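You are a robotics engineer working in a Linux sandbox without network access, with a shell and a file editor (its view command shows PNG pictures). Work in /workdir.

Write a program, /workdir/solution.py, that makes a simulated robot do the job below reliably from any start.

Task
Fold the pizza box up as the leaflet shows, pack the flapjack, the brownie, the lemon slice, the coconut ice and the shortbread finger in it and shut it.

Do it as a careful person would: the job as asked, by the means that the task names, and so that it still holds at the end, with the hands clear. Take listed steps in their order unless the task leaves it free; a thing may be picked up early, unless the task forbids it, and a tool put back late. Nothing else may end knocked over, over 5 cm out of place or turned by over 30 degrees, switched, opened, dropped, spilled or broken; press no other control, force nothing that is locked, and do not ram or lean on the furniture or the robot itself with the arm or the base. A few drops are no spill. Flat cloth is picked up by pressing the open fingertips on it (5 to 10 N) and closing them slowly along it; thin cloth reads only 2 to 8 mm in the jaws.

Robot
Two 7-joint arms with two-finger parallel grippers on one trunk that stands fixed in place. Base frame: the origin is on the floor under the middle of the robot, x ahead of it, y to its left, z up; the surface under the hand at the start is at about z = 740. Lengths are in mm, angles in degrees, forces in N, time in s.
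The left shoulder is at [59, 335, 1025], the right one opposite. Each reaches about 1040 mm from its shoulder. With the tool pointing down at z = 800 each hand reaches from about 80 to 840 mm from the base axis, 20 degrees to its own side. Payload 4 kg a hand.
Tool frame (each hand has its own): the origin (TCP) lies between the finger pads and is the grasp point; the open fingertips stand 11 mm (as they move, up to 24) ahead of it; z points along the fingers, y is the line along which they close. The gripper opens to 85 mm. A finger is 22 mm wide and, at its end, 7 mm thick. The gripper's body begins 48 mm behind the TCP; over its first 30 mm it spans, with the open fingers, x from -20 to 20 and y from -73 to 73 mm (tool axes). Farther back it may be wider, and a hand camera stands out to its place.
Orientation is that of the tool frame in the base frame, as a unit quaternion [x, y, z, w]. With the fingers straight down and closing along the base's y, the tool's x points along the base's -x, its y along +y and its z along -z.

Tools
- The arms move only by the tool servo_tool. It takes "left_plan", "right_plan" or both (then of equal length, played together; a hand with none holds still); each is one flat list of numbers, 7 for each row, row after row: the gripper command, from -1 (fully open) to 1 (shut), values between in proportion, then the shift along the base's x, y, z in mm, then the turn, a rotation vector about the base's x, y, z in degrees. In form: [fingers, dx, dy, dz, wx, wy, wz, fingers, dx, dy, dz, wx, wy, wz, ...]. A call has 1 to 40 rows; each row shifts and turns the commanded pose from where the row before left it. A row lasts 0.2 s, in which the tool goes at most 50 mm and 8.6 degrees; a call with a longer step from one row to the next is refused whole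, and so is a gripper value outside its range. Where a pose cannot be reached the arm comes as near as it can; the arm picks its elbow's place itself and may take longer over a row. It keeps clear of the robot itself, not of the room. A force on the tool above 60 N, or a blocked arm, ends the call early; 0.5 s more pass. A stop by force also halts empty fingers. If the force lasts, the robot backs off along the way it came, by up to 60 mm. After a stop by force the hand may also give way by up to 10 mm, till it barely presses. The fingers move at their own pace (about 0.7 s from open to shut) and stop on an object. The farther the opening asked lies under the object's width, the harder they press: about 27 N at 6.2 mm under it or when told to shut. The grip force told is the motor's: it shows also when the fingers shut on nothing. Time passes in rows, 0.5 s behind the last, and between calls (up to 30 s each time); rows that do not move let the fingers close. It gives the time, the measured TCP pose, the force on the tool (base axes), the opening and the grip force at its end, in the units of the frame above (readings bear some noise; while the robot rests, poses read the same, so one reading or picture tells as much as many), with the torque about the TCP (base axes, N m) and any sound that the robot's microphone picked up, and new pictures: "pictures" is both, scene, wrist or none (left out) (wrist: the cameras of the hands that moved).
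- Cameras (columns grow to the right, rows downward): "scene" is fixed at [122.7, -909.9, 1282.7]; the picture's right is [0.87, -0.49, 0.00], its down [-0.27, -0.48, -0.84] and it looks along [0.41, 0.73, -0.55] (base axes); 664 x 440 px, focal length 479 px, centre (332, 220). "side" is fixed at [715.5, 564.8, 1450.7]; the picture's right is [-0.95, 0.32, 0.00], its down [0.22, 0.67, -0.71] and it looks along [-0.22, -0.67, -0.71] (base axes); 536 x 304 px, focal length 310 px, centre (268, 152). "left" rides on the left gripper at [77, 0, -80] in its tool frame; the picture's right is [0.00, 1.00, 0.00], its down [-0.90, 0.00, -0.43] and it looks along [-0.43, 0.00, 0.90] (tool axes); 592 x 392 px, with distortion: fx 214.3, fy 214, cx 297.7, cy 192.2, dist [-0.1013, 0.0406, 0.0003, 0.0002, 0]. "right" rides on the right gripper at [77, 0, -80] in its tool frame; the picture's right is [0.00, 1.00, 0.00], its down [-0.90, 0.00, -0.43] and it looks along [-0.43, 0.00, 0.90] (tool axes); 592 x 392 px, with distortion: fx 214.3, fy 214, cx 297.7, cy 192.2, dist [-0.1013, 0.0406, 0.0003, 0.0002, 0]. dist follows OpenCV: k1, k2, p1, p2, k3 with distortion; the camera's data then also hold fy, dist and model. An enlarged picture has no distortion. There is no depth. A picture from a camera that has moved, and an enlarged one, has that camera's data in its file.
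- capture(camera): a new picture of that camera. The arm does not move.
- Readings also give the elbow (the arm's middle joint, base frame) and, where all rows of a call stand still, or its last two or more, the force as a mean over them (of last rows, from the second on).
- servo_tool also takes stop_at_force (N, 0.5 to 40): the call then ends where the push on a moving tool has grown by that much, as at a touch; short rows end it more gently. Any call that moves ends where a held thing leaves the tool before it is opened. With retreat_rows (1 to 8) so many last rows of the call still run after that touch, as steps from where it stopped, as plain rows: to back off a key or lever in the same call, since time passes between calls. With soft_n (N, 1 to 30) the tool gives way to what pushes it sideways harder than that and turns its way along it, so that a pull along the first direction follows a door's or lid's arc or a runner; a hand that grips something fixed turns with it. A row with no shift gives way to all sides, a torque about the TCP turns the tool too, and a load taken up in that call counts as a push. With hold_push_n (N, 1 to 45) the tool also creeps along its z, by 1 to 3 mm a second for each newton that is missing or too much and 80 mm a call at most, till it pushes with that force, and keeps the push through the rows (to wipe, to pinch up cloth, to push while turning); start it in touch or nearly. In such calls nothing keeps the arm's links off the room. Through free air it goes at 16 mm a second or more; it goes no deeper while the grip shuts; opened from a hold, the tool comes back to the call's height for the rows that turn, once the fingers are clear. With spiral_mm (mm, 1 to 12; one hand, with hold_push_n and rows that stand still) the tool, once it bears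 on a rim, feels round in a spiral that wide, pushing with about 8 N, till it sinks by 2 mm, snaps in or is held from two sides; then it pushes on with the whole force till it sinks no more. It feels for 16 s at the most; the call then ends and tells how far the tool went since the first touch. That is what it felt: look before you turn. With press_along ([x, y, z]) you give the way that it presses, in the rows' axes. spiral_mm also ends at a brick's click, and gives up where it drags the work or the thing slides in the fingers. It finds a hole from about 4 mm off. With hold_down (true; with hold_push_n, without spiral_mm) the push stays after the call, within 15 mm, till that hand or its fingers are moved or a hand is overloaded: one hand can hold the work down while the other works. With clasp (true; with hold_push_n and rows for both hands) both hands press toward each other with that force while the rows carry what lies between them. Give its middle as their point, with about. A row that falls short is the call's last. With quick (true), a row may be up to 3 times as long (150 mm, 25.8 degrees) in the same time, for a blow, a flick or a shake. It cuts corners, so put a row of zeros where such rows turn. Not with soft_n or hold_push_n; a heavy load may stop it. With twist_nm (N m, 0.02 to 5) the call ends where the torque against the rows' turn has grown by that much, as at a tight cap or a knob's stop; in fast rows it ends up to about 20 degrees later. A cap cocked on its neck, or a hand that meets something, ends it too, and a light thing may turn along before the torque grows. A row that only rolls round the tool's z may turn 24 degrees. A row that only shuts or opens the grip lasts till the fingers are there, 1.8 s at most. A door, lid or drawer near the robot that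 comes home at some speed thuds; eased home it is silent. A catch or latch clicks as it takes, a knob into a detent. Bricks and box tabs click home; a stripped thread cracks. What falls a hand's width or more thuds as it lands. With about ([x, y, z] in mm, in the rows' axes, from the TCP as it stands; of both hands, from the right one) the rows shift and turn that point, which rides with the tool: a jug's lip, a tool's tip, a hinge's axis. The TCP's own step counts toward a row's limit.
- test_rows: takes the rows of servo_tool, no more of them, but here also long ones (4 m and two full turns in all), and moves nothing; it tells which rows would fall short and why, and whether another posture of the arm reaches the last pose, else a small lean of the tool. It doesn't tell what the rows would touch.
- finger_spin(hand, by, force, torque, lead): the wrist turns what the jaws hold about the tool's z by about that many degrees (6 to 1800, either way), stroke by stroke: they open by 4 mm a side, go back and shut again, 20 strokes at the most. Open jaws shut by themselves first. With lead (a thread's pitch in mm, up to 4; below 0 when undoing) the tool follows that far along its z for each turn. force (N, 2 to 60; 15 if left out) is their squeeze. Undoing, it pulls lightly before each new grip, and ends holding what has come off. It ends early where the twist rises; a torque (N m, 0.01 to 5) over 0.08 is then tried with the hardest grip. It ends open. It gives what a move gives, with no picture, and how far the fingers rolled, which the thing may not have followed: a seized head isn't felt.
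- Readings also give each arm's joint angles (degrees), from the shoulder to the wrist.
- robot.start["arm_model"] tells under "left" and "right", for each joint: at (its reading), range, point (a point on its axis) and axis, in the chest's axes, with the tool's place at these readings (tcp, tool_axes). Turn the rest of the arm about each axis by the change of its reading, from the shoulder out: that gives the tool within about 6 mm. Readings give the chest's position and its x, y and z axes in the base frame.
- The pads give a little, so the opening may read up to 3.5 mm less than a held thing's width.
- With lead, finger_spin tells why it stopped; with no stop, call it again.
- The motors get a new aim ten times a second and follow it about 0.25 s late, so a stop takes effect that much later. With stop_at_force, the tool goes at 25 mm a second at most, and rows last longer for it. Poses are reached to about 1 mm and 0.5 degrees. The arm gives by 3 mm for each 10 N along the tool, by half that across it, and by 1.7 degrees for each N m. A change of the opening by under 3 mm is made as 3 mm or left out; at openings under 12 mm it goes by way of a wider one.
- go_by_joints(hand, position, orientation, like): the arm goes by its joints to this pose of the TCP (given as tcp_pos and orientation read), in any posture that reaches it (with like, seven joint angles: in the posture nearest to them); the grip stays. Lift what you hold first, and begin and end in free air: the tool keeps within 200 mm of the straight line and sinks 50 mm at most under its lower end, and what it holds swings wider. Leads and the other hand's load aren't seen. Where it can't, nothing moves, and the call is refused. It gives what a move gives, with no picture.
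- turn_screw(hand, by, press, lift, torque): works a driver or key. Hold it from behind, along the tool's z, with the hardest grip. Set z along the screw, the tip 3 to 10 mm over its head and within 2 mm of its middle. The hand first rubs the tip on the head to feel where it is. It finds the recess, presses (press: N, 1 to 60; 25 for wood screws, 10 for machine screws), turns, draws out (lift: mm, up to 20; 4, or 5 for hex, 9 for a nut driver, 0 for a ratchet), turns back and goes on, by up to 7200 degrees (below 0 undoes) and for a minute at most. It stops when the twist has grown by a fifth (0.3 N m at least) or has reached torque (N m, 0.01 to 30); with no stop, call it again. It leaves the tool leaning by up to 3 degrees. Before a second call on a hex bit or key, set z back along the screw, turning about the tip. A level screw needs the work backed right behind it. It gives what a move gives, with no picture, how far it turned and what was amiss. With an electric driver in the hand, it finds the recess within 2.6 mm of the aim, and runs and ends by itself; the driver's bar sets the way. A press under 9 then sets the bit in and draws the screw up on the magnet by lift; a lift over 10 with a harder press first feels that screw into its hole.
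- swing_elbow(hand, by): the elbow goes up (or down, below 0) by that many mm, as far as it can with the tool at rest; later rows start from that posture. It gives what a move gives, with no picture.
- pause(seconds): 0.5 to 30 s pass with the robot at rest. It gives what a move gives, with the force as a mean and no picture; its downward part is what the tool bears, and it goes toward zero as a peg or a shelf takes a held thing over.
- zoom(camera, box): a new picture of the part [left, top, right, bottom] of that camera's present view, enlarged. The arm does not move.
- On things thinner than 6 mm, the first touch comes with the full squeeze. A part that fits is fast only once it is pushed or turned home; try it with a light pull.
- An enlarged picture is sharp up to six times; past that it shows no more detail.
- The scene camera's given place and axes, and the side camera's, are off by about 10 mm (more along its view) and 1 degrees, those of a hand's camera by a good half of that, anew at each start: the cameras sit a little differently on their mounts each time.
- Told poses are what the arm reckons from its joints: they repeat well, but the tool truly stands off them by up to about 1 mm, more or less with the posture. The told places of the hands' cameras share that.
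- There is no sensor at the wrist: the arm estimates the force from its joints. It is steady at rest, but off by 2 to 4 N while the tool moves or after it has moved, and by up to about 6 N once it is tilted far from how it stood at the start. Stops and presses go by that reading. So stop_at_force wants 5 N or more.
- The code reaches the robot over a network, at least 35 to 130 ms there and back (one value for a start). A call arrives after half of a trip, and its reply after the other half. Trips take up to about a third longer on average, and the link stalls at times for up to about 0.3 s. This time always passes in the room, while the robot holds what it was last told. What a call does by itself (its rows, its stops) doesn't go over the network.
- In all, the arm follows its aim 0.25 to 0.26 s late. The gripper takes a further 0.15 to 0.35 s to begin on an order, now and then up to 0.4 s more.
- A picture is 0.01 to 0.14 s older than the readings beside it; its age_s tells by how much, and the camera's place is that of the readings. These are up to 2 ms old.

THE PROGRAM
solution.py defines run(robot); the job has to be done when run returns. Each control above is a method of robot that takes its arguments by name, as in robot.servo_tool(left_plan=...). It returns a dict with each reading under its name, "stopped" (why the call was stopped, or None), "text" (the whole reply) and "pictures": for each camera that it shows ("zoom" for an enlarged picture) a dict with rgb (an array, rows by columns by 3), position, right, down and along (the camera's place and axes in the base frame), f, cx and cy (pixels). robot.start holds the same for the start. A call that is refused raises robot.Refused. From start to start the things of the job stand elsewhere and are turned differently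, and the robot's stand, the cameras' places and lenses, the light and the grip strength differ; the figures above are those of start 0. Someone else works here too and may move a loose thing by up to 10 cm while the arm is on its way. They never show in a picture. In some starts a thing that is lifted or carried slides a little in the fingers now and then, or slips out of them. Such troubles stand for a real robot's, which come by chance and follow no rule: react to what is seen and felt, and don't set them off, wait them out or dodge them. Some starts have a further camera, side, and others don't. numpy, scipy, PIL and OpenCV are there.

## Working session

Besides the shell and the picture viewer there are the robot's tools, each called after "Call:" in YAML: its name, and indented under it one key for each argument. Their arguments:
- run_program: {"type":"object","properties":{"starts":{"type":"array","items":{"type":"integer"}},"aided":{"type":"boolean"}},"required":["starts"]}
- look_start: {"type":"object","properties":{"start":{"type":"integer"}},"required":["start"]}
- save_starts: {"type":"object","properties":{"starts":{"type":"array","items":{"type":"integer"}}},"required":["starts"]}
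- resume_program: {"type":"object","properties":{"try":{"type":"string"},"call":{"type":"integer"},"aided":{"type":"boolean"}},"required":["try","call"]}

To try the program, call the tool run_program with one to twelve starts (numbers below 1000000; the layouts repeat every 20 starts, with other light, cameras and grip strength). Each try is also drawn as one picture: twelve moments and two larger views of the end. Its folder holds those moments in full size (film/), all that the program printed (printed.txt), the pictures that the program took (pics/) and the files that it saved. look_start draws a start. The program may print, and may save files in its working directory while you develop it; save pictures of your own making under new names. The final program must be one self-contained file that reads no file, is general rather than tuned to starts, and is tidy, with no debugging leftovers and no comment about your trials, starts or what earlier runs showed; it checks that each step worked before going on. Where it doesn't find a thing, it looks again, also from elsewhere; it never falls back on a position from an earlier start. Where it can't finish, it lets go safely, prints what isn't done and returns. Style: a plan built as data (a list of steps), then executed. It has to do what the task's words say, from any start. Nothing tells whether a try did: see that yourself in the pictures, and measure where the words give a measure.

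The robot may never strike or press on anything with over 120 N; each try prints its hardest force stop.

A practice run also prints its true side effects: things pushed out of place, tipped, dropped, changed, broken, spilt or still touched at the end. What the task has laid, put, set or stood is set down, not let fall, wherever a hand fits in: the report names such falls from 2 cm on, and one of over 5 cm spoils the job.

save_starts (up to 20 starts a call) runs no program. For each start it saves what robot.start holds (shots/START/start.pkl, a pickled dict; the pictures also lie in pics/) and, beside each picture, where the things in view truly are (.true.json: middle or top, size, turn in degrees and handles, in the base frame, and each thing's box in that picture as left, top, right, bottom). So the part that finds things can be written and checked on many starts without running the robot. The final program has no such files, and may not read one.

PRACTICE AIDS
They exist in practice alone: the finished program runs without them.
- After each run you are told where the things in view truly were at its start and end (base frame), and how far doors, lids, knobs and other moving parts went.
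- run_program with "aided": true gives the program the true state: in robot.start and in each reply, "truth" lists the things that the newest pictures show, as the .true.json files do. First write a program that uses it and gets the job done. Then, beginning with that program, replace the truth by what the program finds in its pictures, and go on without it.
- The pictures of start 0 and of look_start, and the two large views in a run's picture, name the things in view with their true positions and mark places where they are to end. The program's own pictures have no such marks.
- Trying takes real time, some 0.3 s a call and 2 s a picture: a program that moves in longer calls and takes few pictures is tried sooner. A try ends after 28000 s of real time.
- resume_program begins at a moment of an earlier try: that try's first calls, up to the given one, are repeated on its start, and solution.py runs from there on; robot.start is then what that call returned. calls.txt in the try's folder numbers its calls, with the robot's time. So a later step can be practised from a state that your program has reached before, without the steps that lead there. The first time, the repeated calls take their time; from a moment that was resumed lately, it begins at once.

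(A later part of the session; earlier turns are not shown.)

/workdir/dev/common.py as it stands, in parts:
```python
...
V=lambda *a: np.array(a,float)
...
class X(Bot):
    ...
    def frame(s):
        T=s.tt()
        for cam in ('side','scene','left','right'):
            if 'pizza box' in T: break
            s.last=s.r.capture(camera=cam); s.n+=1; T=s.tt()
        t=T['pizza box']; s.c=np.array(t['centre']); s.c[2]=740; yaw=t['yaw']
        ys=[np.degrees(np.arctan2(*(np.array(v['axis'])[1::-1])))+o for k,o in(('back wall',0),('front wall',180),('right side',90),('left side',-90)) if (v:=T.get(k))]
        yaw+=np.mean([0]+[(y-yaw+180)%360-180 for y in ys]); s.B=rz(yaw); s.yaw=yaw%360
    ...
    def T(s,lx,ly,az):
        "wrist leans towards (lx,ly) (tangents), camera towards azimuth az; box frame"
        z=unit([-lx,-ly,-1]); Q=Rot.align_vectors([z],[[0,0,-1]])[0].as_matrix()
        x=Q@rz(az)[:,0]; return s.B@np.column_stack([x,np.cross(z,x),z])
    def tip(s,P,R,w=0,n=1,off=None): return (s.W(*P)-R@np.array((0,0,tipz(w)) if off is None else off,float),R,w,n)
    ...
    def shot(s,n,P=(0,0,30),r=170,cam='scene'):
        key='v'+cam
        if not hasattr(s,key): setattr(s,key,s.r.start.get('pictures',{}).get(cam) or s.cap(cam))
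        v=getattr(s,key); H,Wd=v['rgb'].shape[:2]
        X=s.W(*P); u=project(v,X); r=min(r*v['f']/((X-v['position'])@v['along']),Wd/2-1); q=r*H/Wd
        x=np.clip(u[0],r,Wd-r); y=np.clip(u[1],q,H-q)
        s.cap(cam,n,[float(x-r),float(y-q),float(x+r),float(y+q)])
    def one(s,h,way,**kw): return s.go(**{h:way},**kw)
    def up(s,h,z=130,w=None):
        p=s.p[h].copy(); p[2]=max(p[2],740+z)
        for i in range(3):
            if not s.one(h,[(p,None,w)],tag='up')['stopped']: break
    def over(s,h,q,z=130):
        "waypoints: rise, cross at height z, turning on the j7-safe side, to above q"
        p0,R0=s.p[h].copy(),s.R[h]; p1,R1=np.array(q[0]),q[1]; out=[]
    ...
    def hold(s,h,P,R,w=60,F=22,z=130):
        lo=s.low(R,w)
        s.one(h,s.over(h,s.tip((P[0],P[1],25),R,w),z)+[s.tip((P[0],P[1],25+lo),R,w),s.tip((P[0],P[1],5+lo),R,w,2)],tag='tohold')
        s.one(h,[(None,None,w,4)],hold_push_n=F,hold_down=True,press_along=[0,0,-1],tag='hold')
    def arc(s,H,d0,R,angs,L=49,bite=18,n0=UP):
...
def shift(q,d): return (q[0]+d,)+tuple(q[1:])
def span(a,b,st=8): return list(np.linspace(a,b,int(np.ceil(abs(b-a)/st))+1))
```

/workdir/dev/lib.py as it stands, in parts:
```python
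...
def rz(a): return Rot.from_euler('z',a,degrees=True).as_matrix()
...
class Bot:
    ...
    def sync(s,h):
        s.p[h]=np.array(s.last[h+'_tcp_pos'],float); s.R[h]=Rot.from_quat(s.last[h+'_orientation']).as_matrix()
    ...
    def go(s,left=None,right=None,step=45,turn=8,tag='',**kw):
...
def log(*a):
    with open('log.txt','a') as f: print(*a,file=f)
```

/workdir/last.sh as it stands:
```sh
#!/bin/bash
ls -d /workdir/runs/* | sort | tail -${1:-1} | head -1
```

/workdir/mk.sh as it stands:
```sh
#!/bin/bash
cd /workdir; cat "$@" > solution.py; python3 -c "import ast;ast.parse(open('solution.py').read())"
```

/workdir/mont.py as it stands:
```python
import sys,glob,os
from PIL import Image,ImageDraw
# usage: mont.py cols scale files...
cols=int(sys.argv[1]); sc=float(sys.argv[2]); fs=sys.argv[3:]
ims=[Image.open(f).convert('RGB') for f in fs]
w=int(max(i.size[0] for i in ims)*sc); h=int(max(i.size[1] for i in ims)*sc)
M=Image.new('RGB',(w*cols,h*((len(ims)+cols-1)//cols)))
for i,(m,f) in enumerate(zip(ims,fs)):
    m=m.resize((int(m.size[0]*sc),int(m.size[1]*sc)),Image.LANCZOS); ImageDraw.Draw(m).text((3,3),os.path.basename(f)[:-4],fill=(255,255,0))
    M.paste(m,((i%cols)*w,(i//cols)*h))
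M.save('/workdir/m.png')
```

Call:
run_program:
  starts: [12]
  aided: true

```text
start 12: the program ran to its end; ended at 50 s after 24 calls; force stops 0; side effects: none; picture: runs/013_start12/film.png
truly, at the start (base frame, mm): pizza box middle [480.0, -235.0, 741.0], turned 178.0 degrees; flapjack middle [657.0, 53.0, 749.0], turned 13.0 degrees; pizza box inside top [480.0, -237.0, 743.0], turned 178.0 degrees; brownie middle [453.0, 40.0, 750.0], turned 95.0 degrees; lemon slice middle [566.0, 110.0, 750.0], turned -98.0 degrees; coconut ice middle [386.0, 58.0, 750.0], turned -154.0 degrees; shortbread finger middle [538.0, 38.0, 748.0], turned -163.0 degrees; pizza box back wall middle [476.0, -356.0, 741.0], turned to -0.0 degrees (shut 90.0, open 0.0); pizza box right side middle [364.0, -232.0, 741.0], turned to 0.0 degrees (shut 90.0, open 0.0); pizza box right back ear middle [361.0, -352.0, 741.0], turned to 0.0 degrees (shut 90.0, open 0.0); pizza box left side middle [595.0, -239.0, 741.0], turned to 0.0 degrees (shut 90.0, open 0.0); pizza box left back ear middle [591.0, -359.0, 741.0], turned to 0.0 degrees (shut 90.0, open 0.0); pizza box lid middle [472.0, -471.0, 741.0], turned to 0.0 degrees (shut 90.0, open 0.0); pizza box front wall middle [483.0, -115.0, 741.0], turned to -0.0 degrees (shut 90.0, open 0.0); pizza box right lid wing middle [366.0, -471.0, 741.0], turned to 0.0 degrees (shut 90.0, open 0.0); pizza box right front ear middle [368.0, -109.0, 741.0], turned to -0.0 degrees (shut 90.0, open 0.0)
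truly, at the end (base frame, mm): pizza box middle [459.0, -238.0, 741.0], turned 174.0 degrees; flapjack middle [657.0, 53.0, 749.0], turned 13.0 degrees; pizza box inside top [459.0, -240.0, 743.0], turned 174.0 degrees; brownie middle [453.0, 40.0, 750.0], turned 95.0 degrees; lemon slice middle [566.0, 110.0, 750.0], turned -98.0 degrees; coconut ice middle [386.0, 58.0, 750.0], turned -154.0 degrees; shortbread finger middle [538.0, 38.0, 748.0], turned -163.0 degrees; pizza box right side middle [344.0, -227.0, 742.0], turned to 0.2 degrees (shut 90.0, open 0.0); pizza box right front ear middle [356.0, -105.0, 742.0], turned to 0.2 degrees (shut 90.0, open 0.0); pizza box back wall middle [448.0, -358.0, 742.0], turned to 1.1 degrees (shut 90.0, open 0.0); pizza box left side middle [573.0, -249.0, 749.0], turned to 19.1 degrees (shut 90.0, open 0.0); pizza box left back ear middle [561.0, -369.0, 750.0], turned to 0.6 degrees (shut 90.0, open 0.0); pizza box right back ear middle [333.0, -347.0, 742.0], turned to 1.3 degrees (shut 90.0, open 0.0); pizza box front wall middle [471.0, -118.0, 742.0], turned to 0.1 degrees (shut 90.0, open 0.0); pizza box wall top middle [474.0, -91.0, 742.0], turned to -0.0 degrees (shut 90.0, open 0.0); pizza box inner wall middle [476.0, -64.0, 742.0], turned to 0.0 degrees (shut 90.0, open 0.0)
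truly, parts that move: pizza box back wall turns from 90 (shut) to 0 (open) degrees: -0 at the start, -0 to 17.5 on the way, 1.1 at the end; pizza box right side turns from 90 (shut) to 0 (open) degrees: 0 at the start, 0 to 5.9 on the way, 0.2 at the end; pizza box right back ear turns from 90 (shut) to 0 (open) degrees: 0 at the start, 0 to 1.3 on the way, 1.3 at the end; pizza box left side turns from 90 (shut) to 0 (open) degrees: 0 at the start, 0 to 47.8 on the way, 19.1 at the end; pizza box left back ear turns from 90 (shut) to 0 (open) degrees: 0 at the start, 0 to 0.7 on the way, 0.6 at the end; pizza box lid turns from 90 (shut) to 0 (open) degrees: 0 at the start, -1.4 to 0 on the way, -1.4 at the end; pizza box front wall turns from 90 (shut) to 0 (open) degrees: -0 at the start, -0.1 to 0.7 on the way, 0.1 at the end; pizza box right lid wing turns from 90 (shut) to 0 (open) degrees: 0 at the start, 0 to 0 on the way, 0 at the end
```

```bash
cd /workdir; d=$(./last.sh); cat $d/log.txt; python3 mont.py 2 1 $d/s2a.png $d/s3a.png
```

```text
[1]  r e=0.5/0 F=[ 0.2 -0.5 -0.1] w=85   box 480,-235,741/178/0 
[2]  r e=2.6/0 F=[ 2.6  0.5 11.4] w=86   box 480,-235,741/178/0 
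[3] drag r e=3.1/1 F=[-3.2 -1.   7.3] w=86   box 446,-239,741/179/0 
[4] drag r e=0.6/0 F=[-3.  -0.8  7.6] w=86   box 433,-239,741/180/0 
[5] drag r e=0.4/0 F=[-3.2 -1.4  7.7] w=86   box 430,-240,741/180/0 
[6] up r e=11.3/1 F=[0.8 0.1 0.3] w=85 STOP stopped in row 2 (right hand): the held thing left the tool; the comma  box 430,-240,742/180/0 
[7] up r e=0.5/0 F=[ 1.  -0.2 -0.5] w=85   box 430,-240,742/180/0 
[8] tohold r e=1.2/0 F=[ 0.3 -0.3  0. ] w=60   box 430,-240,742/180/0 
[9] hold r e=3.5/0 F=[ 6.5  0.8 21.6] w=62   box 430,-240,741/180/0 
[10] under l e=1.7/0 F=[0.4 0.5 2.9] w=0   box 430,-240,741/180/0 
[11] lift l e=1.3/0 F=[ 1.3 -0.8  0.2] w=0   box 431,-240,756/180/9 BW=3 LS=9 RS=2
[12] lift l e=1.4/0 F=[ 2.8 -2.  -1.7] w=0   box 462,-239,810/179/48 BW=18 FW=1 LS=48 RS=6
[14] lower l e=1.5/0 F=[-0.4  0.9  1.7] w=0   box 436,-240,772/180/19 BW=6 FW=1 LB=1 LS=19 RS=2
[15] up r e=12.3/0 F=[ 0.1 -0.7 -0.6] w=60 STOP stopped in row 2 (right hand): the held thing left the tool; the comma  box 458,-238,742/175/0 BW=1 LB=1 LS=19 RB=1 RS=1
[16] up r e=0.3/0 F=[-0.4  0.6 -0.3] w=60   box 458,-238,742/175/0 BW=1 LB=1 LS=19 RB=1 RS=1
[17] lower l e=1.6/0 F=[0.2 1.1 2.7] w=0   box 458,-238,742/175/0 BW=1 LB=1 LS=19 RB=1 RS=1
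[18] tohold r e=0.3/0 F=[-0.5  0.1 -1.6] w=60   box 458,-238,742/175/0 BW=1 LB=1 LS=19 LID=-1 RB=1 RS=1
[19] hold r e=2.9/0 F=[ 3.2  2.  23. ] w=61   box 458,-238,741/175/0 BW=1 LB=1 LS=19 LID=-1 RB=1 RS=1
[20] RS l e=1.4/0 F=[-0.4  1.2  1.9] w=0   box 459,-238,741/174/0 BW=1 LB=1 LS=19 RB=1
[22] off l e=1.8/0 F=[ 0.7 -0.3  2.4] w=0   box 459,-238,741/174/0 BW=1 LB=1 LS=19 LID=-1 RB=1
[23] up r e=44.3/0 F=[-0.4 -0.  -0.7] w=59 STOP stopped in row 3 (right hand): the held thing left the tool; the comma  box 459,-238,741/174/0 BW=1 LB=1 LS=19 LID=-1 RB=1
[24] up r e=0.7/0 F=[-0.4  0.2 -0.9] w=59   box 459,-238,741/174/0 BW=1 LB=1 LS=19 RB=1
```

```bash
cd /workdir; cat > dev/p2.py <<'E'
XE=325
def drag(b,h,P,R,goal,yaw):
    b.one(h,b.over(h,b.tip((*P,25),R,85))+[b.tip((*P,25),R,85),b.tip((*P,5),R,85,2)])
    b.one(h,[(None,None,85,3)],hold_push_n=10,press_along=[0,0,-1])
    for i in range(4):
        b.frame(); d=V(*goal,740)-b.c; da=yaw-b.yaw
        if np.linalg.norm(d)<3 and abs(da)<1.5: break
        Q=rz(da*1.15); p=b.c+d*1.05+Q@(b.p[h]-b.c)
        b.one(h,[(p,Q@b.R[h],85)],hold_push_n=10,press_along=[0,0,-1],tag='drag',step=25)
    b.up(h,60)
def st1(b):
    drag(b,'right',(0,60),b.T(0,0,270),(XE+105,min(b.c[1],-240)),180)
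def st2(b):
    b.frame()
    b.hold('right',(-114,40),b.T(0,0,180),w=60,F=20,z=60)
    b.frame()
    R=b.T(0.7,-0.3,170)
    H=(-91.5,-55,1.5)
    A=b.arc(H,(1,0,0),R,[-3]+span(0,65,6.5),L=232,bite=24)
    pre=shift(A[0],b.B@V(25,0,0))
    b.go(left=b.over('left',pre)+[pre,A[0]],tag='under')
    b.go(left=A[1:]+[A[-1][:3]+(5,)],tag='lift')
    b.go(left=A[::-1][:9]+[shift(A[3],b.B@V(45,0,0)),shift(pre,b.B@V(10,0,0))],tag='lower')
    b.go(right=[(b.p['right']+[0,0,20],None,70,5)],tag='release')
    b.up('right',100)
def st3(b):
    b.frame()
    b.hold('right',(-10,50),b.T(0,0.25,270),w=60,F=22,z=100)
    b.frame()
    R=b.T(0.7,-0.3,170)
    A=b.arc((91.5,-55,1.5),(1,0,0),R,span(-10,135),bite=20)
    b.go(left=[shift(A[0],b.B@V(20,0,0))]+A+[A[-1][:3]+(10,)],tag='RS')
    b.go(left=A[::-1][:9]+[b.tip((130,-55,100),R)],tag='off')
    b.up('right',130,70)
def st4(b):
    b.frame()
    R=b.T(-0.5,0.2,330)
    A=b.arc((-91.5,55,1.5),(-1,0,0),R,span(24,135),bite=18)
    pre=shift(A[0],b.B@V(-20,0,0))
    b.go(right=b.over('right',pre)+[pre])
    b.hold('left',(10,-50),b.T(0,-0.25,90),w=60,F=22,z=110)
    b.frame()
    b.go(right=A+[A[-1][:3]+(10,)],tag='LS')
    b.shot('s4a',cam='side',r=250)
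    b.go(right=A[::-1][:9]+[b.tip((-130,55,100),R)],tag='off')
def ear(b,h,sx,sy,R,peak=140,side=77):
    s=np.radians(side); e=V(sx*np.cos(s),0,np.sin(s)); n=V(-sx*np.sin(s),0,np.cos(s))
    H=V(sx*91.5,sy*93.5,1.5)+e*22; d=V(0,sy,0); out=[]
    for a in np.radians([-12]+span(0,peak,14)):
        P=H+40*(d*np.cos(a)+n*np.sin(a))+11*(d*np.sin(a)-n*np.cos(a)); P[2]=max(P[2]-8,14)
        out.append(b.tip(P,R))
    b.one(h,b.over(h,out[0],110)+out+[out[-1][:3]+(6,)],tag='ear')
    b.one(h,out[::-1][:6]+[shift(out[-6],V(0,0,70))],tag='off')
def st5(b):
    b.frame()
    ear(b,'right',-1,1,b.T(0,0,300))
    ear(b,'right',1,1,b.T(0,0.1,270))
    b.shot('s5a',cam='side',r=250)
    b.up('left',130,70)
    b.go(left=[(b.p['left']+[0,120,0],None,0)])
    b.frame()
    b.hold('right',(-10,40),b.T(0,0.3,270),w=60,F=22,z=110)
    b.frame()
    ear(b,'left',-1,-1,b.T(0,-0.2,120))
    ear(b,'left',1,-1,b.T(0,-0.2,120))
    b.shot('s5b',cam='side',r=250)
def run(robot):
    b=X(robot); st1(b); st2(b); st3(b); st4(b); st5(b)
E
./mk.sh dev/lib.py dev/common.py dev/p2.py
```

```text
(no output)
```

Call:
run_program:
  starts: [12]
  aided: true

```text
start 12: the program ran to its end; ended at 103 s after 39 calls; force stops 0; side effects: wj box is still touched; picture: runs/014_start12/film.png
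truly, at the start (base frame, mm): pizza box middle [480.0, -235.0, 741.0], turned 178.0 degrees; flapjack middle [657.0, 53.0, 749.0], turned 13.0 degrees; pizza box inside top [480.0, -237.0, 743.0], turned 178.0 degrees; brownie middle [453.0, 40.0, 750.0], turned 95.0 degrees; lemon slice middle [566.0, 110.0, 750.0], turned -98.0 degrees; coconut ice middle [386.0, 58.0, 750.0], turned -154.0 degrees; shortbread finger middle [538.0, 38.0, 748.0], turned -163.0 degrees; pizza box back wall middle [476.0, -356.0, 741.0], turned to -0.0 degrees (shut 90.0, open 0.0); pizza box right side middle [364.0, -232.0, 741.0], turned to 0.0 degrees (shut 90.0, open 0.0); pizza box right back ear middle [361.0, -352.0, 741.0], turned to 0.0 degrees (shut 90.0, open 0.0); pizza box left side middle [595.0, -239.0, 741.0], turned to 0.0 degrees (shut 90.0, open 0.0); pizza box left back ear middle [591.0, -359.0, 741.0], turned to 0.0 degrees (shut 90.0, open 0.0); pizza box lid middle [472.0, -471.0, 741.0], turned to 0.0 degrees (shut 90.0, open 0.0); pizza box front wall middle [483.0, -115.0, 741.0], turned to -0.0 degrees (shut 90.0, open 0.0); pizza box right lid wing middle [366.0, -471.0, 741.0], turned to 0.0 degrees (shut 90.0, open 0.0); pizza box right front ear middle [368.0, -109.0, 741.0], turned to -0.0 degrees (shut 90.0, open 0.0)
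truly, at the end (base frame, mm): pizza box middle [436.0, -245.0, 741.0], turned 176.0 degrees; flapjack middle [657.0, 53.0, 749.0], turned 13.0 degrees; pizza box inside top [436.0, -247.0, 743.0], turned 176.0 degrees; brownie middle [453.0, 40.0, 750.0], turned 95.0 degrees; lemon slice middle [566.0, 110.0, 750.0], turned -98.0 degrees; coconut ice middle [386.0, 58.0, 750.0], turned -154.0 degrees; shortbread finger middle [538.0, 38.0, 748.0], turned -163.0 degrees; pizza box back wall middle [428.0, -366.0, 743.0], turned to 4.1 degrees (shut 90.0, open 0.0); pizza box right front ear middle [331.0, -115.0, 751.0], turned to -0.7 degrees (shut 90.0, open 0.0); pizza box left side middle [549.0, -253.0, 752.0], turned to 25.4 degrees (shut 90.0, open 0.0); pizza box front wall middle [445.0, -125.0, 741.0], turned to -0.0 degrees (shut 90.0, open 0.0); pizza box wall top middle [446.0, -98.0, 742.0], turned to 0.2 degrees (shut 90.0, open 0.0); pizza box right side middle [323.0, -238.0, 751.0], turned to 23.3 degrees (shut 90.0, open 0.0); pizza box left back ear middle [541.0, -373.0, 752.0], turned to 0.0 degrees (shut 90.0, open 0.0); pizza box inner wall middle [448.0, -71.0, 742.0], turned to -0.0 degrees (shut 90.0, open 0.0); pizza box right back ear middle [314.0, -357.0, 750.0], turned to -1.7 degrees (shut 90.0, open 0.0)
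truly, parts that move: pizza box back wall turns from 90 (shut) to 0 (open) degrees: -0 at the start, -0 to 28.1 on the way, 4.1 at the end; pizza box right side turns from 90 (shut) to 0 (open) degrees: 0 at the start, 0 to 122.8 on the way, 23.3 at the end; pizza box right back ear turns from 90 (shut) to 0 (open) degrees: 0 at the start, -7.9 to 0 on the way, -1.7 at the end; pizza box left side turns from 90 (shut) to 0 (open) degrees: 0 at the start, 0 to 134 on the way, 25.4 at the end; pizza box left back ear turns from 90 (shut) to 0 (open) degrees: 0 at the start, -5 to 0.8 on the way, 0 at the end; pizza box lid turns from 90 (shut) to 0 (open) degrees: 0 at the start, -2.1 to 0 on the way, -2.1 at the end; pizza box front wall turns from 90 (shut) to 0 (open) degrees: -0 at the start, -0 to 0.8 on the way, -0 at the end; pizza box right lid wing turns from 90 (shut) to 0 (open) degrees: 0 at the start, 0 to 0 on the way, 0 at the end
```

```bash
cd /workdir; d=$(./last.sh); tail -n +8 $d/log.txt; python3 mont.py 3 0.8 $d/s4a.png $d/s5a.png $d/s5b.png
```

```text
[8] tohold r e=0.7/0 F=[ 0.2 -0.7 -0.3] w=60   box 430,-241,742/180/0 
[9] hold r e=3.3/0 F=[ 6.5  0.4 21.5] w=62   box 430,-241,741/180/0 
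[10] under l e=1.1/0 F=[-0.2 -0.9  1.5] w=0   box 430,-241,741/180/0 
[11] lift l e=2.5/0 F=[ 6.1 -2.5  0.2] w=0   box 482,-240,826/178/63 BW=28 LS=59 RS=8
[12] lower l e=0.9/0 F=[-1.9  0.3  3.1] w=0   box 436,-241,770/180/18 BW=7 FW=1 LB=1 LW=2 LS=18 RS=1
[13] release r e=10.3/0 F=[-0.4 -1.2 -0.2] w=70   box 432,-241,741/-180/0 BW=7 FW=1 LB=1 LW=2 LS=20 RS=1
[14] up r e=10.0/0 F=[ 1.2 -0.4 -0.6] w=70   box 432,-241,741/-180/0 BW=7 FW=1 LB=1 LS=22 RS=1
[15] tohold r e=3.0/0 F=[ 1.8  0.3 17.8] w=61   box 432,-241,741/-180/0 BW=7 FW=1 LB=1 LS=22 LID=-1 RS=1
[16] hold r e=3.2/1 F=[ 1.7  1.3 21.4] w=62   box 432,-241,741/-180/0 BW=7 FW=1 LB=1 LS=22 LID=-1 RS=1
[17] RS l e=2.7/0 F=[ 5.2 -1.9  3.7] w=0   box 435,-241,741/180/0 BW=7 FW=1 LB=1 LS=22 RB=-8 RS=123
[18] off l e=1.4/0 F=[-0.8 -0.1  2.7] w=0   box 435,-241,741/180/0 BW=6 FW=1 LB=1 LS=22 LID=-1 RB=-2 RS=67
[19] up r e=8.9/0 F=[-0.9  0.4 -1.2] w=71   box 435,-241,741/180/0 BW=6 FW=1 LB=1 LS=22 LID=-1 RB=-2 RS=67
[20]  r e=7.6/1 F=[ 6.3  2.5 29. ] w=0   box 435,-241,741/180/0 BW=6 FW=1 LB=1 LW=1 LS=22 RS=67
[21] tohold l e=1.2/0 F=[-0.4 -0.9  1. ] w=60   box 435,-241,741/180/0 BW=6 FW=1 LB=1 LS=22 RS=67
[22] hold l e=3.6/0 F=[ 3.1 -7.6 20.9] w=62   box 435,-241,741/180/0 BW=6 FW=1 LB=1 LS=22 RS=67
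[23] LS r e=8.7/0 F=[-8.9  3.2  1.9] w=0   box 433,-243,741/178/0 BW=4 LB=-5 LS=134 RS=67
[25] off r e=8.7/0 F=[-2.2  0.6 -1.1] w=0   box 433,-243,741/178/0 BW=4 LB=-2 LS=74 RS=67
[26] ear r e=11.9/3 F=[-0.3 12.8  1.7] w=0   box 427,-242,741/176/0 BW=4 LB=-1 LS=26 RS=67
[27] off r e=9.0/0 F=[ 0.9 -0.5  0.2] w=0   box 427,-242,741/176/0 BW=4 LB=-1 LS=26 RS=67
[28] ear r e=9.0/1 F=[-0.2  1.4 -0.1] w=0   box 432,-242,741/177/0 BW=3 LS=26 RB=-5 RS=67
[29] off r e=8.7/1 F=[-0.4  0.2 -1.2] w=0   box 432,-243,741/177/0 BW=3 LS=26 RB=-5 RS=67
[31] up l e=15.0/0 F=[-0.4  0.9  1.3] w=70   box 432,-242,741/177/0 BW=4 LID=-2 RB=-5 RS=67
[32]  l e=14.6/1 F=[0.3 1.6 1.1] w=0   box 432,-242,741/177/0 BW=4 LID=-2 RB=-5 RS=67
[33] tohold r e=1.5/0 F=[ 3.5  0.4 22.2] w=53   box 432,-242,741/177/0 BW=4 LB=-1 LS=26 RB=-5 RS=67
[34] hold r e=3.2/0 F=[ 3.  -0.  21.1] w=62   box 432,-242,741/177/0 BW=4 LB=-1 LS=26 RB=-5 RS=67
[35] ear l e=14.9/0 F=[-0.9  0.6  1.5] w=0   box 432,-242,741/177/0 BW=4 LF=-1 LS=25 RB=-5 RS=67
[36] off l e=14.4/0 F=[0.3 1.9 0.9] w=0   box 432,-242,741/177/0 BW=4 LF=-1 LS=25 RB=-5 RS=67
[37] ear l e=14.8/0 F=[ 0.9 -0.2  1.4] w=0   box 436,-245,741/176/0 BW=4 LS=25 RB=-2 RF=-1 RS=23
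[38] off l e=14.4/0 F=[0.6 2.1 1.3] w=0   box 436,-245,741/176/0 BW=4 LS=25 RB=-2 RF=-1 RS=23
```

View /workdir/m.png

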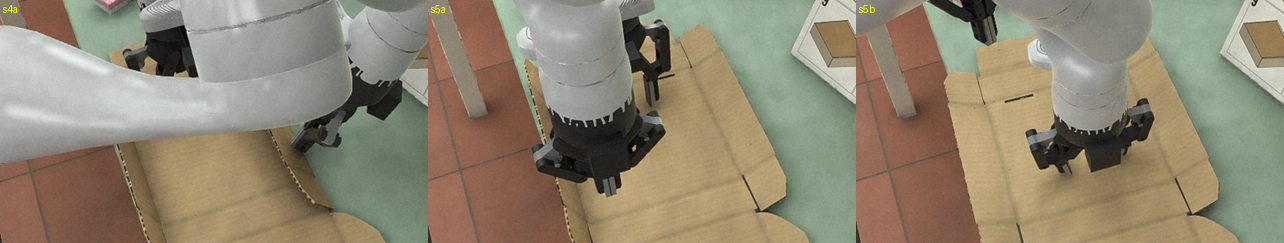

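```bash
cd /workdir; python3 - <<'E'
import re
s=open('dev/common.py').read()
s=s.replace("""            if not s.one(h,[(p,None,w)],tag='up')['stopped']: break
""","""            if not s.one(h,[(p,None,w)],tag='up')['stopped']: break
        s.sync(h)
""")
open('dev/common.py','w').write(s)
s=open('dev/p2.py').read()
s=s.replace("for a in np.radians([-12]+span(0,peak,14)):","for a in np.radians([-45]+span(-15,peak,14)):")
s=s.replace("span(-10,135),bite=20","span(-10,143),bite=20")
s=s.replace("def ear(b,h,sx,sy,R,peak=140,side=77)","def ear(b,h,sx,sy,R,peak=140,side=75)")
s=s.replace("    b=X(robot); st1(b)","    b=X(robot); st1(b); log(b.last['text'][:1500])")
open('dev/p2.py','w').write(s)
E
./mk.sh dev/lib.py dev/common.py dev/p2.py
```

```text
(no output)
```

Call:
run_program:
  starts: [12]
  aided: true

```text
start 12: the program ran to its end; ended at 109 s after 39 calls; force stops 0; side effects: wj box is still touched; picture: runs/015_start12/film.png
truly, at the start (base frame, mm): pizza box middle [480.0, -235.0, 741.0], turned 178.0 degrees; flapjack middle [657.0, 53.0, 749.0], turned 13.0 degrees; pizza box inside top [480.0, -237.0, 743.0], turned 178.0 degrees; brownie middle [453.0, 40.0, 750.0], turned 95.0 degrees; lemon slice middle [566.0, 110.0, 750.0], turned -98.0 degrees; coconut ice middle [386.0, 58.0, 750.0], turned -154.0 degrees; shortbread finger middle [538.0, 38.0, 748.0], turned -163.0 degrees; pizza box back wall middle [476.0, -356.0, 741.0], turned to -0.0 degrees (shut 90.0, open 0.0); pizza box right side middle [364.0, -232.0, 741.0], turned to 0.0 degrees (shut 90.0, open 0.0); pizza box right back ear middle [361.0, -352.0, 741.0], turned to 0.0 degrees (shut 90.0, open 0.0); pizza box left side middle [595.0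, -239.0, 741.0], turned to 0.0 degrees (shut 90.0, open 0.0); pizza box left back ear middle [591.0, -359.0, 741.0], turned to 0.0 degrees (shut 90.0, open 0.0); pizza box lid middle [472.0, -471.0, 741.0], turned to 0.0 degrees (shut 90.0, open 0.0); pizza box front wall middle [483.0, -115.0, 741.0], turned to -0.0 degrees (shut 90.0, open 0.0); pizza box right lid wing middle [366.0, -471.0, 741.0], turned to 0.0 degrees (shut 90.0, open 0.0); pizza box right front ear middle [368.0, -109.0, 741.0], turned to -0.0 degrees (shut 90.0, open 0.0)
truly, at the end (base frame, mm): pizza box middle [437.0, -240.0, 741.0], turned 178.0 degrees; flapjack middle [657.0, 53.0, 749.0], turned 13.0 degrees; pizza box inside top [437.0, -242.0, 743.0], turned 178.0 degrees; brownie middle [453.0, 40.0, 750.0], turned 95.0 degrees; lemon slice middle [566.0, 110.0, 750.0], turned -98.0 degrees; coconut ice middle [386.0, 58.0, 750.0], turned -154.0 degrees; shortbread finger middle [538.0, 38.0, 748.0], turned -163.0 degrees; pizza box back wall middle [433.0, -361.0, 743.0], turned to 3.4 degrees (shut 90.0, open 0.0); pizza box right front ear middle [367.0, -137.0, 774.0], turned to 75.1 degrees (shut 90.0, open 0.0); pizza box left back ear middle [511.0, -344.0, 774.0], turned to 72.3 degrees (shut 90.0, open 0.0); pizza box left side middle [538.0, -244.0, 764.0], turned to 65.9 degrees (shut 90.0, open 0.0); pizza box right back ear middle [358.0, -337.0, 773.0], turned to 76.9 degrees (shut 90.0, open 0.0); pizza box right side middle [337.0, -237.0, 764.0], turned to 69.7 degrees (shut 90.0, open 0.0); pizza box front wall middle [441.0, -120.0, 742.0], turned to 0.3 degrees (shut 90.0, open 0.0); pizza box wall top middle [442.0, -92.0, 742.0], turned to -0.0 degrees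 (shut 90.0, open 0.0); pizza box inner wall middle [443.0, -65.0, 742.0], turned to -0.0 degrees (shut 90.0, open 0.0)
truly, parts that move: pizza box back wall turns from 90 (shut) to 0 (open) degrees: -0 at the start, -0 to 27.7 on the way, 3.4 at the end; pizza box right side turns from 90 (shut) to 0 (open) degrees: 0 at the start, 0 to 132.8 on the way, 69.7 at the end; pizza box right back ear turns from 90 (shut) to 0 (open) degrees: 0 at the start, -4.8 to 143.2 on the way, 76.9 at the end; pizza box left side turns from 90 (shut) to 0 (open) degrees: 0 at the start, 0 to 125.6 on the way, 65.9 at the end; pizza box left back ear turns from 90 (shut) to 0 (open) degrees: 0 at the start, -3.5 to 135.2 on the way, 72.3 at the end; pizza box lid turns from 90 (shut) to 0 (open) degrees: 0 at the start, -1.9 to 0 on the way, -1.9 at the end; pizza box front wall turns from 90 (shut) to 0 (open) degrees: -0 at the start, -0 to 0.9 on the way, 0.3 at the end; pizza box right lid wing turns from 90 (shut) to 0 (open) degrees: 0 at the start, 0 to 0 on the way, 0 at the end
```

```bash
cd /workdir; d=$(./last.sh); tail -n +8 $d/log.txt | cut -c1-400; python3 mont.py 3 0.8 $d/s4a.png $d/s5a.png $d/s5b.png
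```

```text
time_s: 10.0
left_tcp_pos: [426.1, 172.4, 1067.9]
left_orientation: [-0.001, 1.0, 0.0, 0.0]
left_ft_force: [0.2, -0.2, 0.1]
left_torque: [-0.01, -0.08, -0.07]
left_width: 85.2
left_grasp_force: 0.1
left_joint angles: [-4.7, 15.8, -36.9, 87.4, 9.5, 80.0, 147.1]
left_elbow: [169.9, 346.0, 1431.1]
right_tcp_pos: [413.7, -302.2, 800.4]
right_orientation: [0.697, 0.718, 0.0, -0.001]
right_ft_force: [-0.6, 1.2, -0.8]
right_torque: [-0.11, -0.22, -0.1]
right_width: 85.2
right_grasp_force: 0.0
right_joint angles: [-25.3, 37.8, -41.7, 121.5, 42.9, 36.6, 45.1]
right_elbow: [286.9, -444.9, 1360.1]
right joints allow a turn about the tool's z of: [330.0, -160.0]
chest position: [0.0, 0.1, 1024.7]
chest axes: [[1.0, 0.0, 0.0], [0.0, 1.0, 0.0], [0.0, 0.0, 1.0]]
[8] tohold r e=0.8/0 F=[ 0.3 -0.7 -0.2] w=60   box 430,-241,742/180/0 
[9] hold r e=3.4/0 F=[ 6.7 -0.  21.3] w=62   box 430,-241,741/180/0 
[10] under l e=1.1/0 F=[-0.3 -0.8  2.3] w=0   box 430,-241,741/180/0 
[11] lift l e=2.4/0 F=[ 6.4 -2.4  1.7] w=0   box 482,-240,827/178/62 BW=28 LS=58 RS=7
[12] lower l e=1.8/0 F=[-2.4 -0.7  2.7] w=0   box 436,-240,769/179/17 BW=7 FW=1 LB=1 LW=2 LS=17 RS=1
[13] release r e=10.1/0 F=[ 0.4  0.3 -0.5] w=70   box 432,-239,741/180/0 BW=6 FW=1 LB=1 LW=2 LS=20 RS=1
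[14] up r e=9.8/0 F=[ 1.   0.3 -1. ] w=70   box 432,-239,741/180/0 BW=6 FW=1 LB=1 LS=21 RS=1
[15] tohold r e=1.1/1 F=[-0.2  0.3  0.1] w=60   box 432,-239,741/180/0 BW=6 FW=1 LB=1 LS=21 LID=-1 RS=1
[16] hold r e=2.8/1 F=[ 2.6  1.3 21.9] w=62   box 432,-239,741/180/0 BW=6 FW=1 LB=1 LS=21 LID=-1 RS=1
[17] RS l e=2.1/0 F=[5.2 0.5 2.9] w=0   box 437,-239,741/179/0 BW=4 LB=1 LS=21 RB=-5 RS=133
[18] off l e=1.2/0 F=[-0.1 -0.2  0.6] w=0   box 437,-239,741/179/0 BW=3 LB=1 LS=21 LID=-2 RB=-2 RS=73
[19] up r e=9.7/0 F=[ 0.1 -0.5 -0.2] w=70   box 437,-239,741/179/0 BW=3 LB=1 LS=21 LID=-2 RB=-2 RS=73
[20]  r e=7.6/1 F=[ 3.   2.9 14.2] w=0   box 437,-239,741/179/0 BW=3 LB=1 LW=1 LS=21 RB=-2 RS=73
[21] tohold l e=2.5/0 F=[-0.5  0.3  0.8] w=60   box 437,-239,741/179/0 BW=3 LB=1 LS=21 RS=73
[22] hold l e=5.2/0 F=[ 1.6 -4.8 19.6] w=63   box 437,-239,741/179/0 BW=4 LB=1 LS=21 RS=73
[23] LS r e=3.1/0 F=[-6.6  2.7  1.2] w=0   box 436,-240,741/178/0 BW=3 LB=-4 LS=126 RS=73
[25] off r e=1.6/0 F=[-1.4  0.7 -1. ] w=0   box 436,-240,741/178/0 BW=3 LB=-1 LS=69 RS=73
[26] ear r e=6.0/3 F=[ 0.3 15.2  4.1] w=0   box 436,-240,741/178/0 BW=3 LB=135 LS=68 RS=73
[27] off r e=1.4/0 F=[0.7 0.5 0. ] w=0   box 436,-240,741/178/0 BW=3 LB=72 LS=67 RS=73
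[28] ear r e=1.2/0 F=[-0.4  1.   0.2] w=0   box 437,-240,741/178/0 BW=3 LS=67 RB=143 RS=71
[29] off r e=0.9/0 F=[ 0.4  0.1 -1.4] w=0   box 437,-240,741/178/0 BW=3 LS=67 RB=77 RS=70
[31] up l e=13.8/0 F=[2.  0.6 0.5] w=70   box 437,-240,741/178/0 BW=3 LB=72 LS=67 RB=77 RS=70
[32]  l e=1.4/0 F=[1.2 1.5 0.7] w=0   box 437,-240,741/178/0 BW=3 LB=72 RB=77 RS=70
[33] tohold r e=1.8/0 F=[-0.2 -0.  -0.6] w=60   box 437,-240,741/178/0 BW=3 LB=72 LS=67 RB=77 RS=70
[34] hold r e=3.3/0 F=[ 1.4  0.3 22.9] w=62   box 437,-240,741/178/0 BW=3 LB=72 LS=67 RB=77 RS=70
[35] ear l e=1.2/0 F=[0.2 0.3 0.7] w=0   box 437,-240,741/178/0 BW=3 LB=72 LF=141 LS=66 RB=77 RS=70
[36] off l e=1.2/0 F=[0.5 1.3 1.2] w=0   box 437,-240,741/178/0 BW=3 LB=72 LF=76 LS=66 RB=77 RS=70
[37] ear l e=1.5/0 F=[-0.3  1.6  0.2] w=0   box 437,-240,741/178/0 BW=3 LB=72 LS=66 RB=77 RF=140 RS=72
[38] off l e=1.0/0 F=[-0.   0.9  0.6] w=0   box 437,-240,741/178/0 BW=3 LB=72 LS=66 RB=77 RF=75 RS=70
```

View /workdir/m.png

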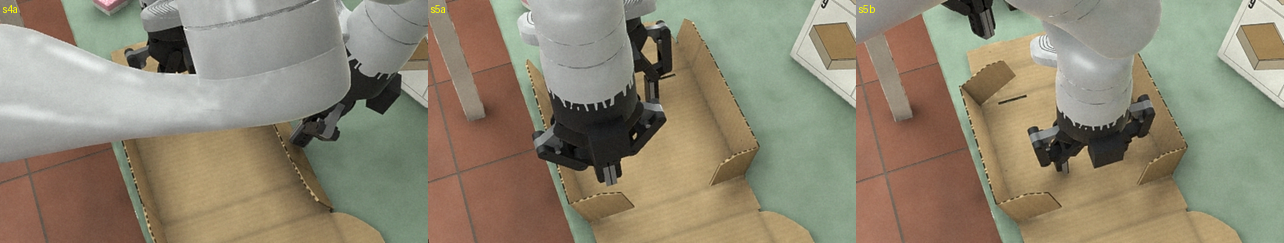

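```bash
cd /workdir; cat > dev/p3.py <<'E'
XE=325
def slide(b,h,goal,yaw=180):
    b.one(h,[(None,None,None,3)],hold_push_n=10,press_along=[0,0,-1])
    for i in range(3):
        b.frame(); d=V(*goal,740)-b.c; da=yaw-b.yaw
        if np.linalg.norm(d)<3 and abs(da)<2: break
        Q=rz(da*1.15); p=b.c+d*1.1+Q@(b.p[h]-b.c)
        b.one(h,[(p,Q@b.R[h])],hold_push_n=10,press_along=[0,0,-1],tag='drag',step=25)
def jaw(b,x,O,lam,w,n=1):
    "outer fingertip's inner corner at O=(y,z), lean lam towards -y"
    R=b.T(0,-np.tan(np.radians(lam)),180); up=V(0,np.cos(np.radians(lam)),np.sin(np.radians(lam)))
    return b.tip(V(x,*O)+up*w/2,R,w,n)
def st6(b):
    b.frame(); slide(b,'right',(XE+50,b.c[1]))
    b.go(right=[(None,None,None,3)],hold_push_n=22,hold_down=True,press_along=[0,0,-1])
    b.frame()
    R=b.T(0.35,-0.7,110)
    A=b.arc((68,-96.5,1.5),(0,-1,0),R,[-4]+span(0,50,7),L=100,bite=24)
    pre=shift(A[0],b.B@V(0,-22,0))
    b.go(left=b.over('left',pre)+[pre,A[0]],tag='under')
    b.go(left=A[1:],tag='lift')
    for P in ((-135,62),(-110,72),(-85,72)):
        b.go(left=[b.tip((66,*P),R,0,3)],tag='push')
    b.shot('s6a',cam='side',r=200)
    b.go(left=[b.tip((66,-150,75),R,0,3),b.tip((40,-175,70),R,0,3)],tag='back')
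    b.go(left=[jaw(b,0,(-180,42),45,38)],tag='pose')
    b.go(left=[jaw(b,0,(-130,42),45,38,3)],tag='in')
    b.go(left=[jaw(b,0,(-99,38),45,38,3)],tag='in')
    b.shot('s6b',cam='side',r=200)
    for lam,z in ((30,37),(15,36),(0,35),(0,22)):
        b.go(left=[jaw(b,0,(-99,z),lam,38,3)],tag='roll')
    b.shot('s6c',cam='side',r=200)
    for w in (30,22,14):
        b.go(left=[jaw(b,0,(-99,17),0,w,3)],tag='close')
    q=jaw(b,0,(-98,17),0,9.5,3)
    b.go(left=[q[:2]+(0,6)],tag='pinch')
    b.shot('s6d',cam='side',r=200)
    b.go(left=[(None,None,40,4)],tag='open')
    b.up('left',130)
    b.shot('s6e',cam='side',r=200)
def run(robot):
    b=X(robot); st6(b)
E
./mk.sh dev/lib.py dev/common.py dev/p3.py; tail -3 runs/015_start12/calls.txt | cut -c1-150
```

```text
37 106.6 s servo_tool
38 108.8 s servo_tool
39 108.9 s zoom
```

Call:
resume_program:
  try: "015_start12"
  call: 39
  aided: true

```text
start 12: the program ran to its end; ended at 146 s after 29 calls; force stops 2, the hardest at 76 N; side effects: wj box is still touched; picture: runs/016_start12/film.png
truly, at the start (base frame, mm): pizza box middle [480.0, -235.0, 741.0], turned 178.0 degrees; flapjack middle [657.0, 53.0, 749.0], turned 13.0 degrees; pizza box inside top [480.0, -237.0, 743.0], turned 178.0 degrees; brownie middle [453.0, 40.0, 750.0], turned 95.0 degrees; lemon slice middle [566.0, 110.0, 750.0], turned -98.0 degrees; coconut ice middle [386.0, 58.0, 750.0], turned -154.0 degrees; shortbread finger middle [538.0, 38.0, 748.0], turned -163.0 degrees; pizza box back wall middle [476.0, -356.0, 741.0], turned to -0.0 degrees (shut 90.0, open 0.0); pizza box right side middle [364.0, -232.0, 741.0], turned to 0.0 degrees (shut 90.0, open 0.0); pizza box right back ear middle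 [361.0, -352.0, 741.0], turned to 0.0 degrees (shut 90.0, open 0.0); pizza box left side middle [595.0, -239.0, 741.0], turned to 0.0 degrees (shut 90.0, open 0.0); pizza box left back ear middle [591.0, -359.0, 741.0], turned to 0.0 degrees (shut 90.0, open 0.0); pizza box lid middle [472.0, -471.0, 741.0], turned to 0.0 degrees (shut 90.0, open 0.0); pizza box front wall middle [483.0, -115.0, 741.0], turned to -0.0 degrees (shut 90.0, open 0.0); pizza box right lid wing middle [366.0, -471.0, 741.0], turned to 0.0 degrees (shut 90.0, open 0.0); pizza box right front ear middle [368.0, -109.0, 741.0], turned to -0.0 degrees (shut 90.0, open 0.0)
truly, at the end (base frame, mm): pizza box middle [376.0, -241.0, 741.0], turned 179.0 degrees; flapjack middle [657.0, 53.0, 749.0], turned 13.0 degrees; pizza box inside top [376.0, -243.0, 743.0], turned 179.0 degrees; brownie middle [453.0, 40.0, 750.0], turned 95.0 degrees; lemon slice middle [566.0, 110.0, 750.0], turned -98.0 degrees; coconut ice middle [386.0, 58.0, 750.0], turned -154.0 degrees; shortbread finger middle [538.0, 38.0, 748.0], turned -163.0 degrees; pizza box back wall middle [375.0, -362.0, 744.0], turned to 5.0 degrees (shut 90.0, open 0.0); pizza box right back ear middle [300.0, -340.0, 773.0], turned to 76.8 degrees (shut 90.0, open 0.0); pizza box left back ear middle [453.0, -343.0, 774.0], turned to 72.0 degrees (shut 90.0, open 0.0); pizza box left side middle [477.0, -242.0, 764.0], turned to 65.9 degrees (shut 90.0, open 0.0); pizza box right side middle [276.0, -240.0, 764.0], turned to 69.7 degrees (shut 90.0, open 0.0); pizza box right front ear middle [304.0, -139.0, 774.0], turned to 74.7 degrees (shut 90.0, open 0.0); pizza box left front ear middle [453.0, -141.0, 775.0], turned to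 75.3 degrees (shut 90.0, open 0.0); pizza box front wall middle [377.0, -120.0, 742.0], turned to 0.0 degrees (shut 90.0, open 0.0); pizza box wall top middle [378.0, -93.0, 742.0], turned to -0.0 degrees (shut 90.0, open 0.0)
truly, parts that move: pizza box back wall turns from 90 (shut) to 0 (open) degrees: -0 at the start, -0 to 27.7 on the way, 5 at the end; pizza box right side turns from 90 (shut) to 0 (open) degrees: 0 at the start, 0 to 132.8 on the way, 69.7 at the end; pizza box right back ear turns from 90 (shut) to 0 (open) degrees: 0 at the start, -4.8 to 143.2 on the way, 76.8 at the end; pizza box left side turns from 90 (shut) to 0 (open) degrees: 0 at the start, 0 to 125.6 on the way, 65.9 at the end; pizza box left back ear turns from 90 (shut) to 0 (open) degrees: 0 at the start, -3.5 to 135.2 on the way, 72 at the end; pizza box lid turns from 90 (shut) to 0 (open) degrees: 0 at the start, -1.9 to 0 on the way, -1.9 at the end; pizza box front wall turns from 90 (shut) to 0 (open) degrees: -0 at the start, -0 to 0.9 on the way, 0 at the end; pizza box right lid wing turns from 90 (shut) to 0 (open) degrees: 0 at the start, 0 to 0 on the way, 0 at the end
```

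```bash
cd /workdir; d=$(./last.sh); cat $d/log.txt | cut -c1-300; python3 mont.py 3 0.8 $d/s6?.png
```

```text
[1]  r e=5.8/0 F=[-2.   0.  -0.5] w=0 STOP stopped in row 1 (right hand): the held thing left the tool; the comma  box 435,-240,741/178/0 BW=4 LB=72 LS=66 RB=77 RF=75 RS=70
[2] drag r e=3.6/1 F=[-4.1 -0.4  9. ] w=0   box 384,-239,741/179/0 BW=5 LB=72 LF=75 LS=66 RB=77 RF=75 RS=70
[3] drag r e=0.8/0 F=[-4.9 -1.8  9.9] w=0   box 375,-239,741/179/0 BW=5 LB=72 LF=75 LS=66 RB=77 RF=75 RS=70
[4]  r e=0.3/0 F=[-3.5 -1.  21.8] w=0   box 375,-239,741/179/0 BW=5 LB=72 LF=75 LS=66 RB=77 RF=75 RS=70
[5] under l e=37.9/2 F=[3.8 0.4 5.3] w=10 STOP stopped in row 11 (left hand): the force on the tool passed its limit   box 375,-240,741/179/0 BW=5 LB=72 LS=66 RB=77 RF=75 RS=70
[6] lift l e=73.6/2 F=[2.2 1.1 4. ] w=0 STOP stopped in row 3 (left hand): the force on the tool passed its limit a  box 376,-241,741/179/0 BW=5 LB=72 LS=66 RB=77 RF=75 RS=70
[7] push l e=0.5/0 F=[1.3 0.7 1.5] w=0   box 376,-241,741/179/0 BW=5 LB=72 LS=66 RB=77 RF=75 RS=70
[8] push l e=0.5/0 F=[0.8 1.2 1.3] w=0   box 376,-241,741/179/0 BW=5 LB=72 LS=66 RB=77 RF=75 RS=70
[9] push l e=0.9/0 F=[-0.4  0.3  1.9] w=0   box 376,-241,741/179/0 BW=5 LB=72 LS=66 RB=77 RF=75 RS=70
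[12] back l e=1.3/0 F=[2.8 0.5 3.4] w=0   box 376,-241,741/179/0 BW=5 LB=72 LS=66 RB=77 RF=75 RS=70
[13] pose l e=0.9/0 F=[-0.4  2.3  2.3] w=38   box 376,-241,741/179/0 BW=5 LB=72 LS=66 RB=77 RF=75 RS=70
[14] in l e=0.8/0 F=[1.8 2.3 2.2] w=38   box 376,-241,741/179/0 BW=5 LB=72 LF=75 LS=66 RB=77 RF=75
[15] in l e=1.0/0 F=[2.1 1.7 1.9] w=38   box 376,-241,741/179/0 BW=5 LB=72 LF=75 LS=66 RB=77 RF=75
[17] roll l e=1.1/0 F=[1.9 2.  1. ] w=38   box 376,-241,741/179/0 BW=5 LB=72 LF=75 LS=66 RB=77 RF=75
[18] roll l e=0.9/0 F=[0.3 0.4 1. ] w=38   box 376,-241,741/179/0 BW=5 LB=72 LF=75 LS=66 RB=77 RF=75
[19] roll l e=0.7/0 F=[-1.2  1.3  0.1] w=38   box 376,-241,741/179/0 BW=5 LB=72 LF=75 LS=66 RB=77 RF=75
[20] roll l e=1.0/0 F=[-0.7  0.6 -0.7] w=38   box 376,-241,741/179/0 BW=5 LB=72 LF=75 LS=66 RB=77 RF=75
[22] close l e=0.9/0 F=[ 0.7  1.1 -1.5] w=30   box 376,-241,741/179/0 BW=5 LB=72 LF=75 LS=66 RB=77 RF=75
[23] close l e=0.9/0 F=[-0.1  0.2 -1.3] w=22   box 376,-241,741/179/0 BW=5 LB=72 LF=75 LS=66 RB=77 RF=75
[24] close l e=0.3/0 F=[-1.2  1.   0.7] w=14   box 376,-241,741/179/0 BW=5 LB=72 LF=75 LS=66 RB=77 RF=75
[25] pinch l e=0.4/0 F=[-1.6  1.4  1.1] w=0   box 376,-241,741/179/0 BW=5 LB=72 LF=75 LS=66 RB=77 RF=75
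[27] open l e=0.3/0 F=[-1.5  1.5  1. ] w=40   box 376,-241,741/179/0 BW=5 LB=72 LF=75 LS=66 RB=77 RF=75
[28] up l e=1.4/0 F=[-1.4  0.7 -0.6] w=40   box 376,-241,741/179/0 BW=5 LB=72 LF=75 LS=66 RB=77 RF=75 RS=70
```

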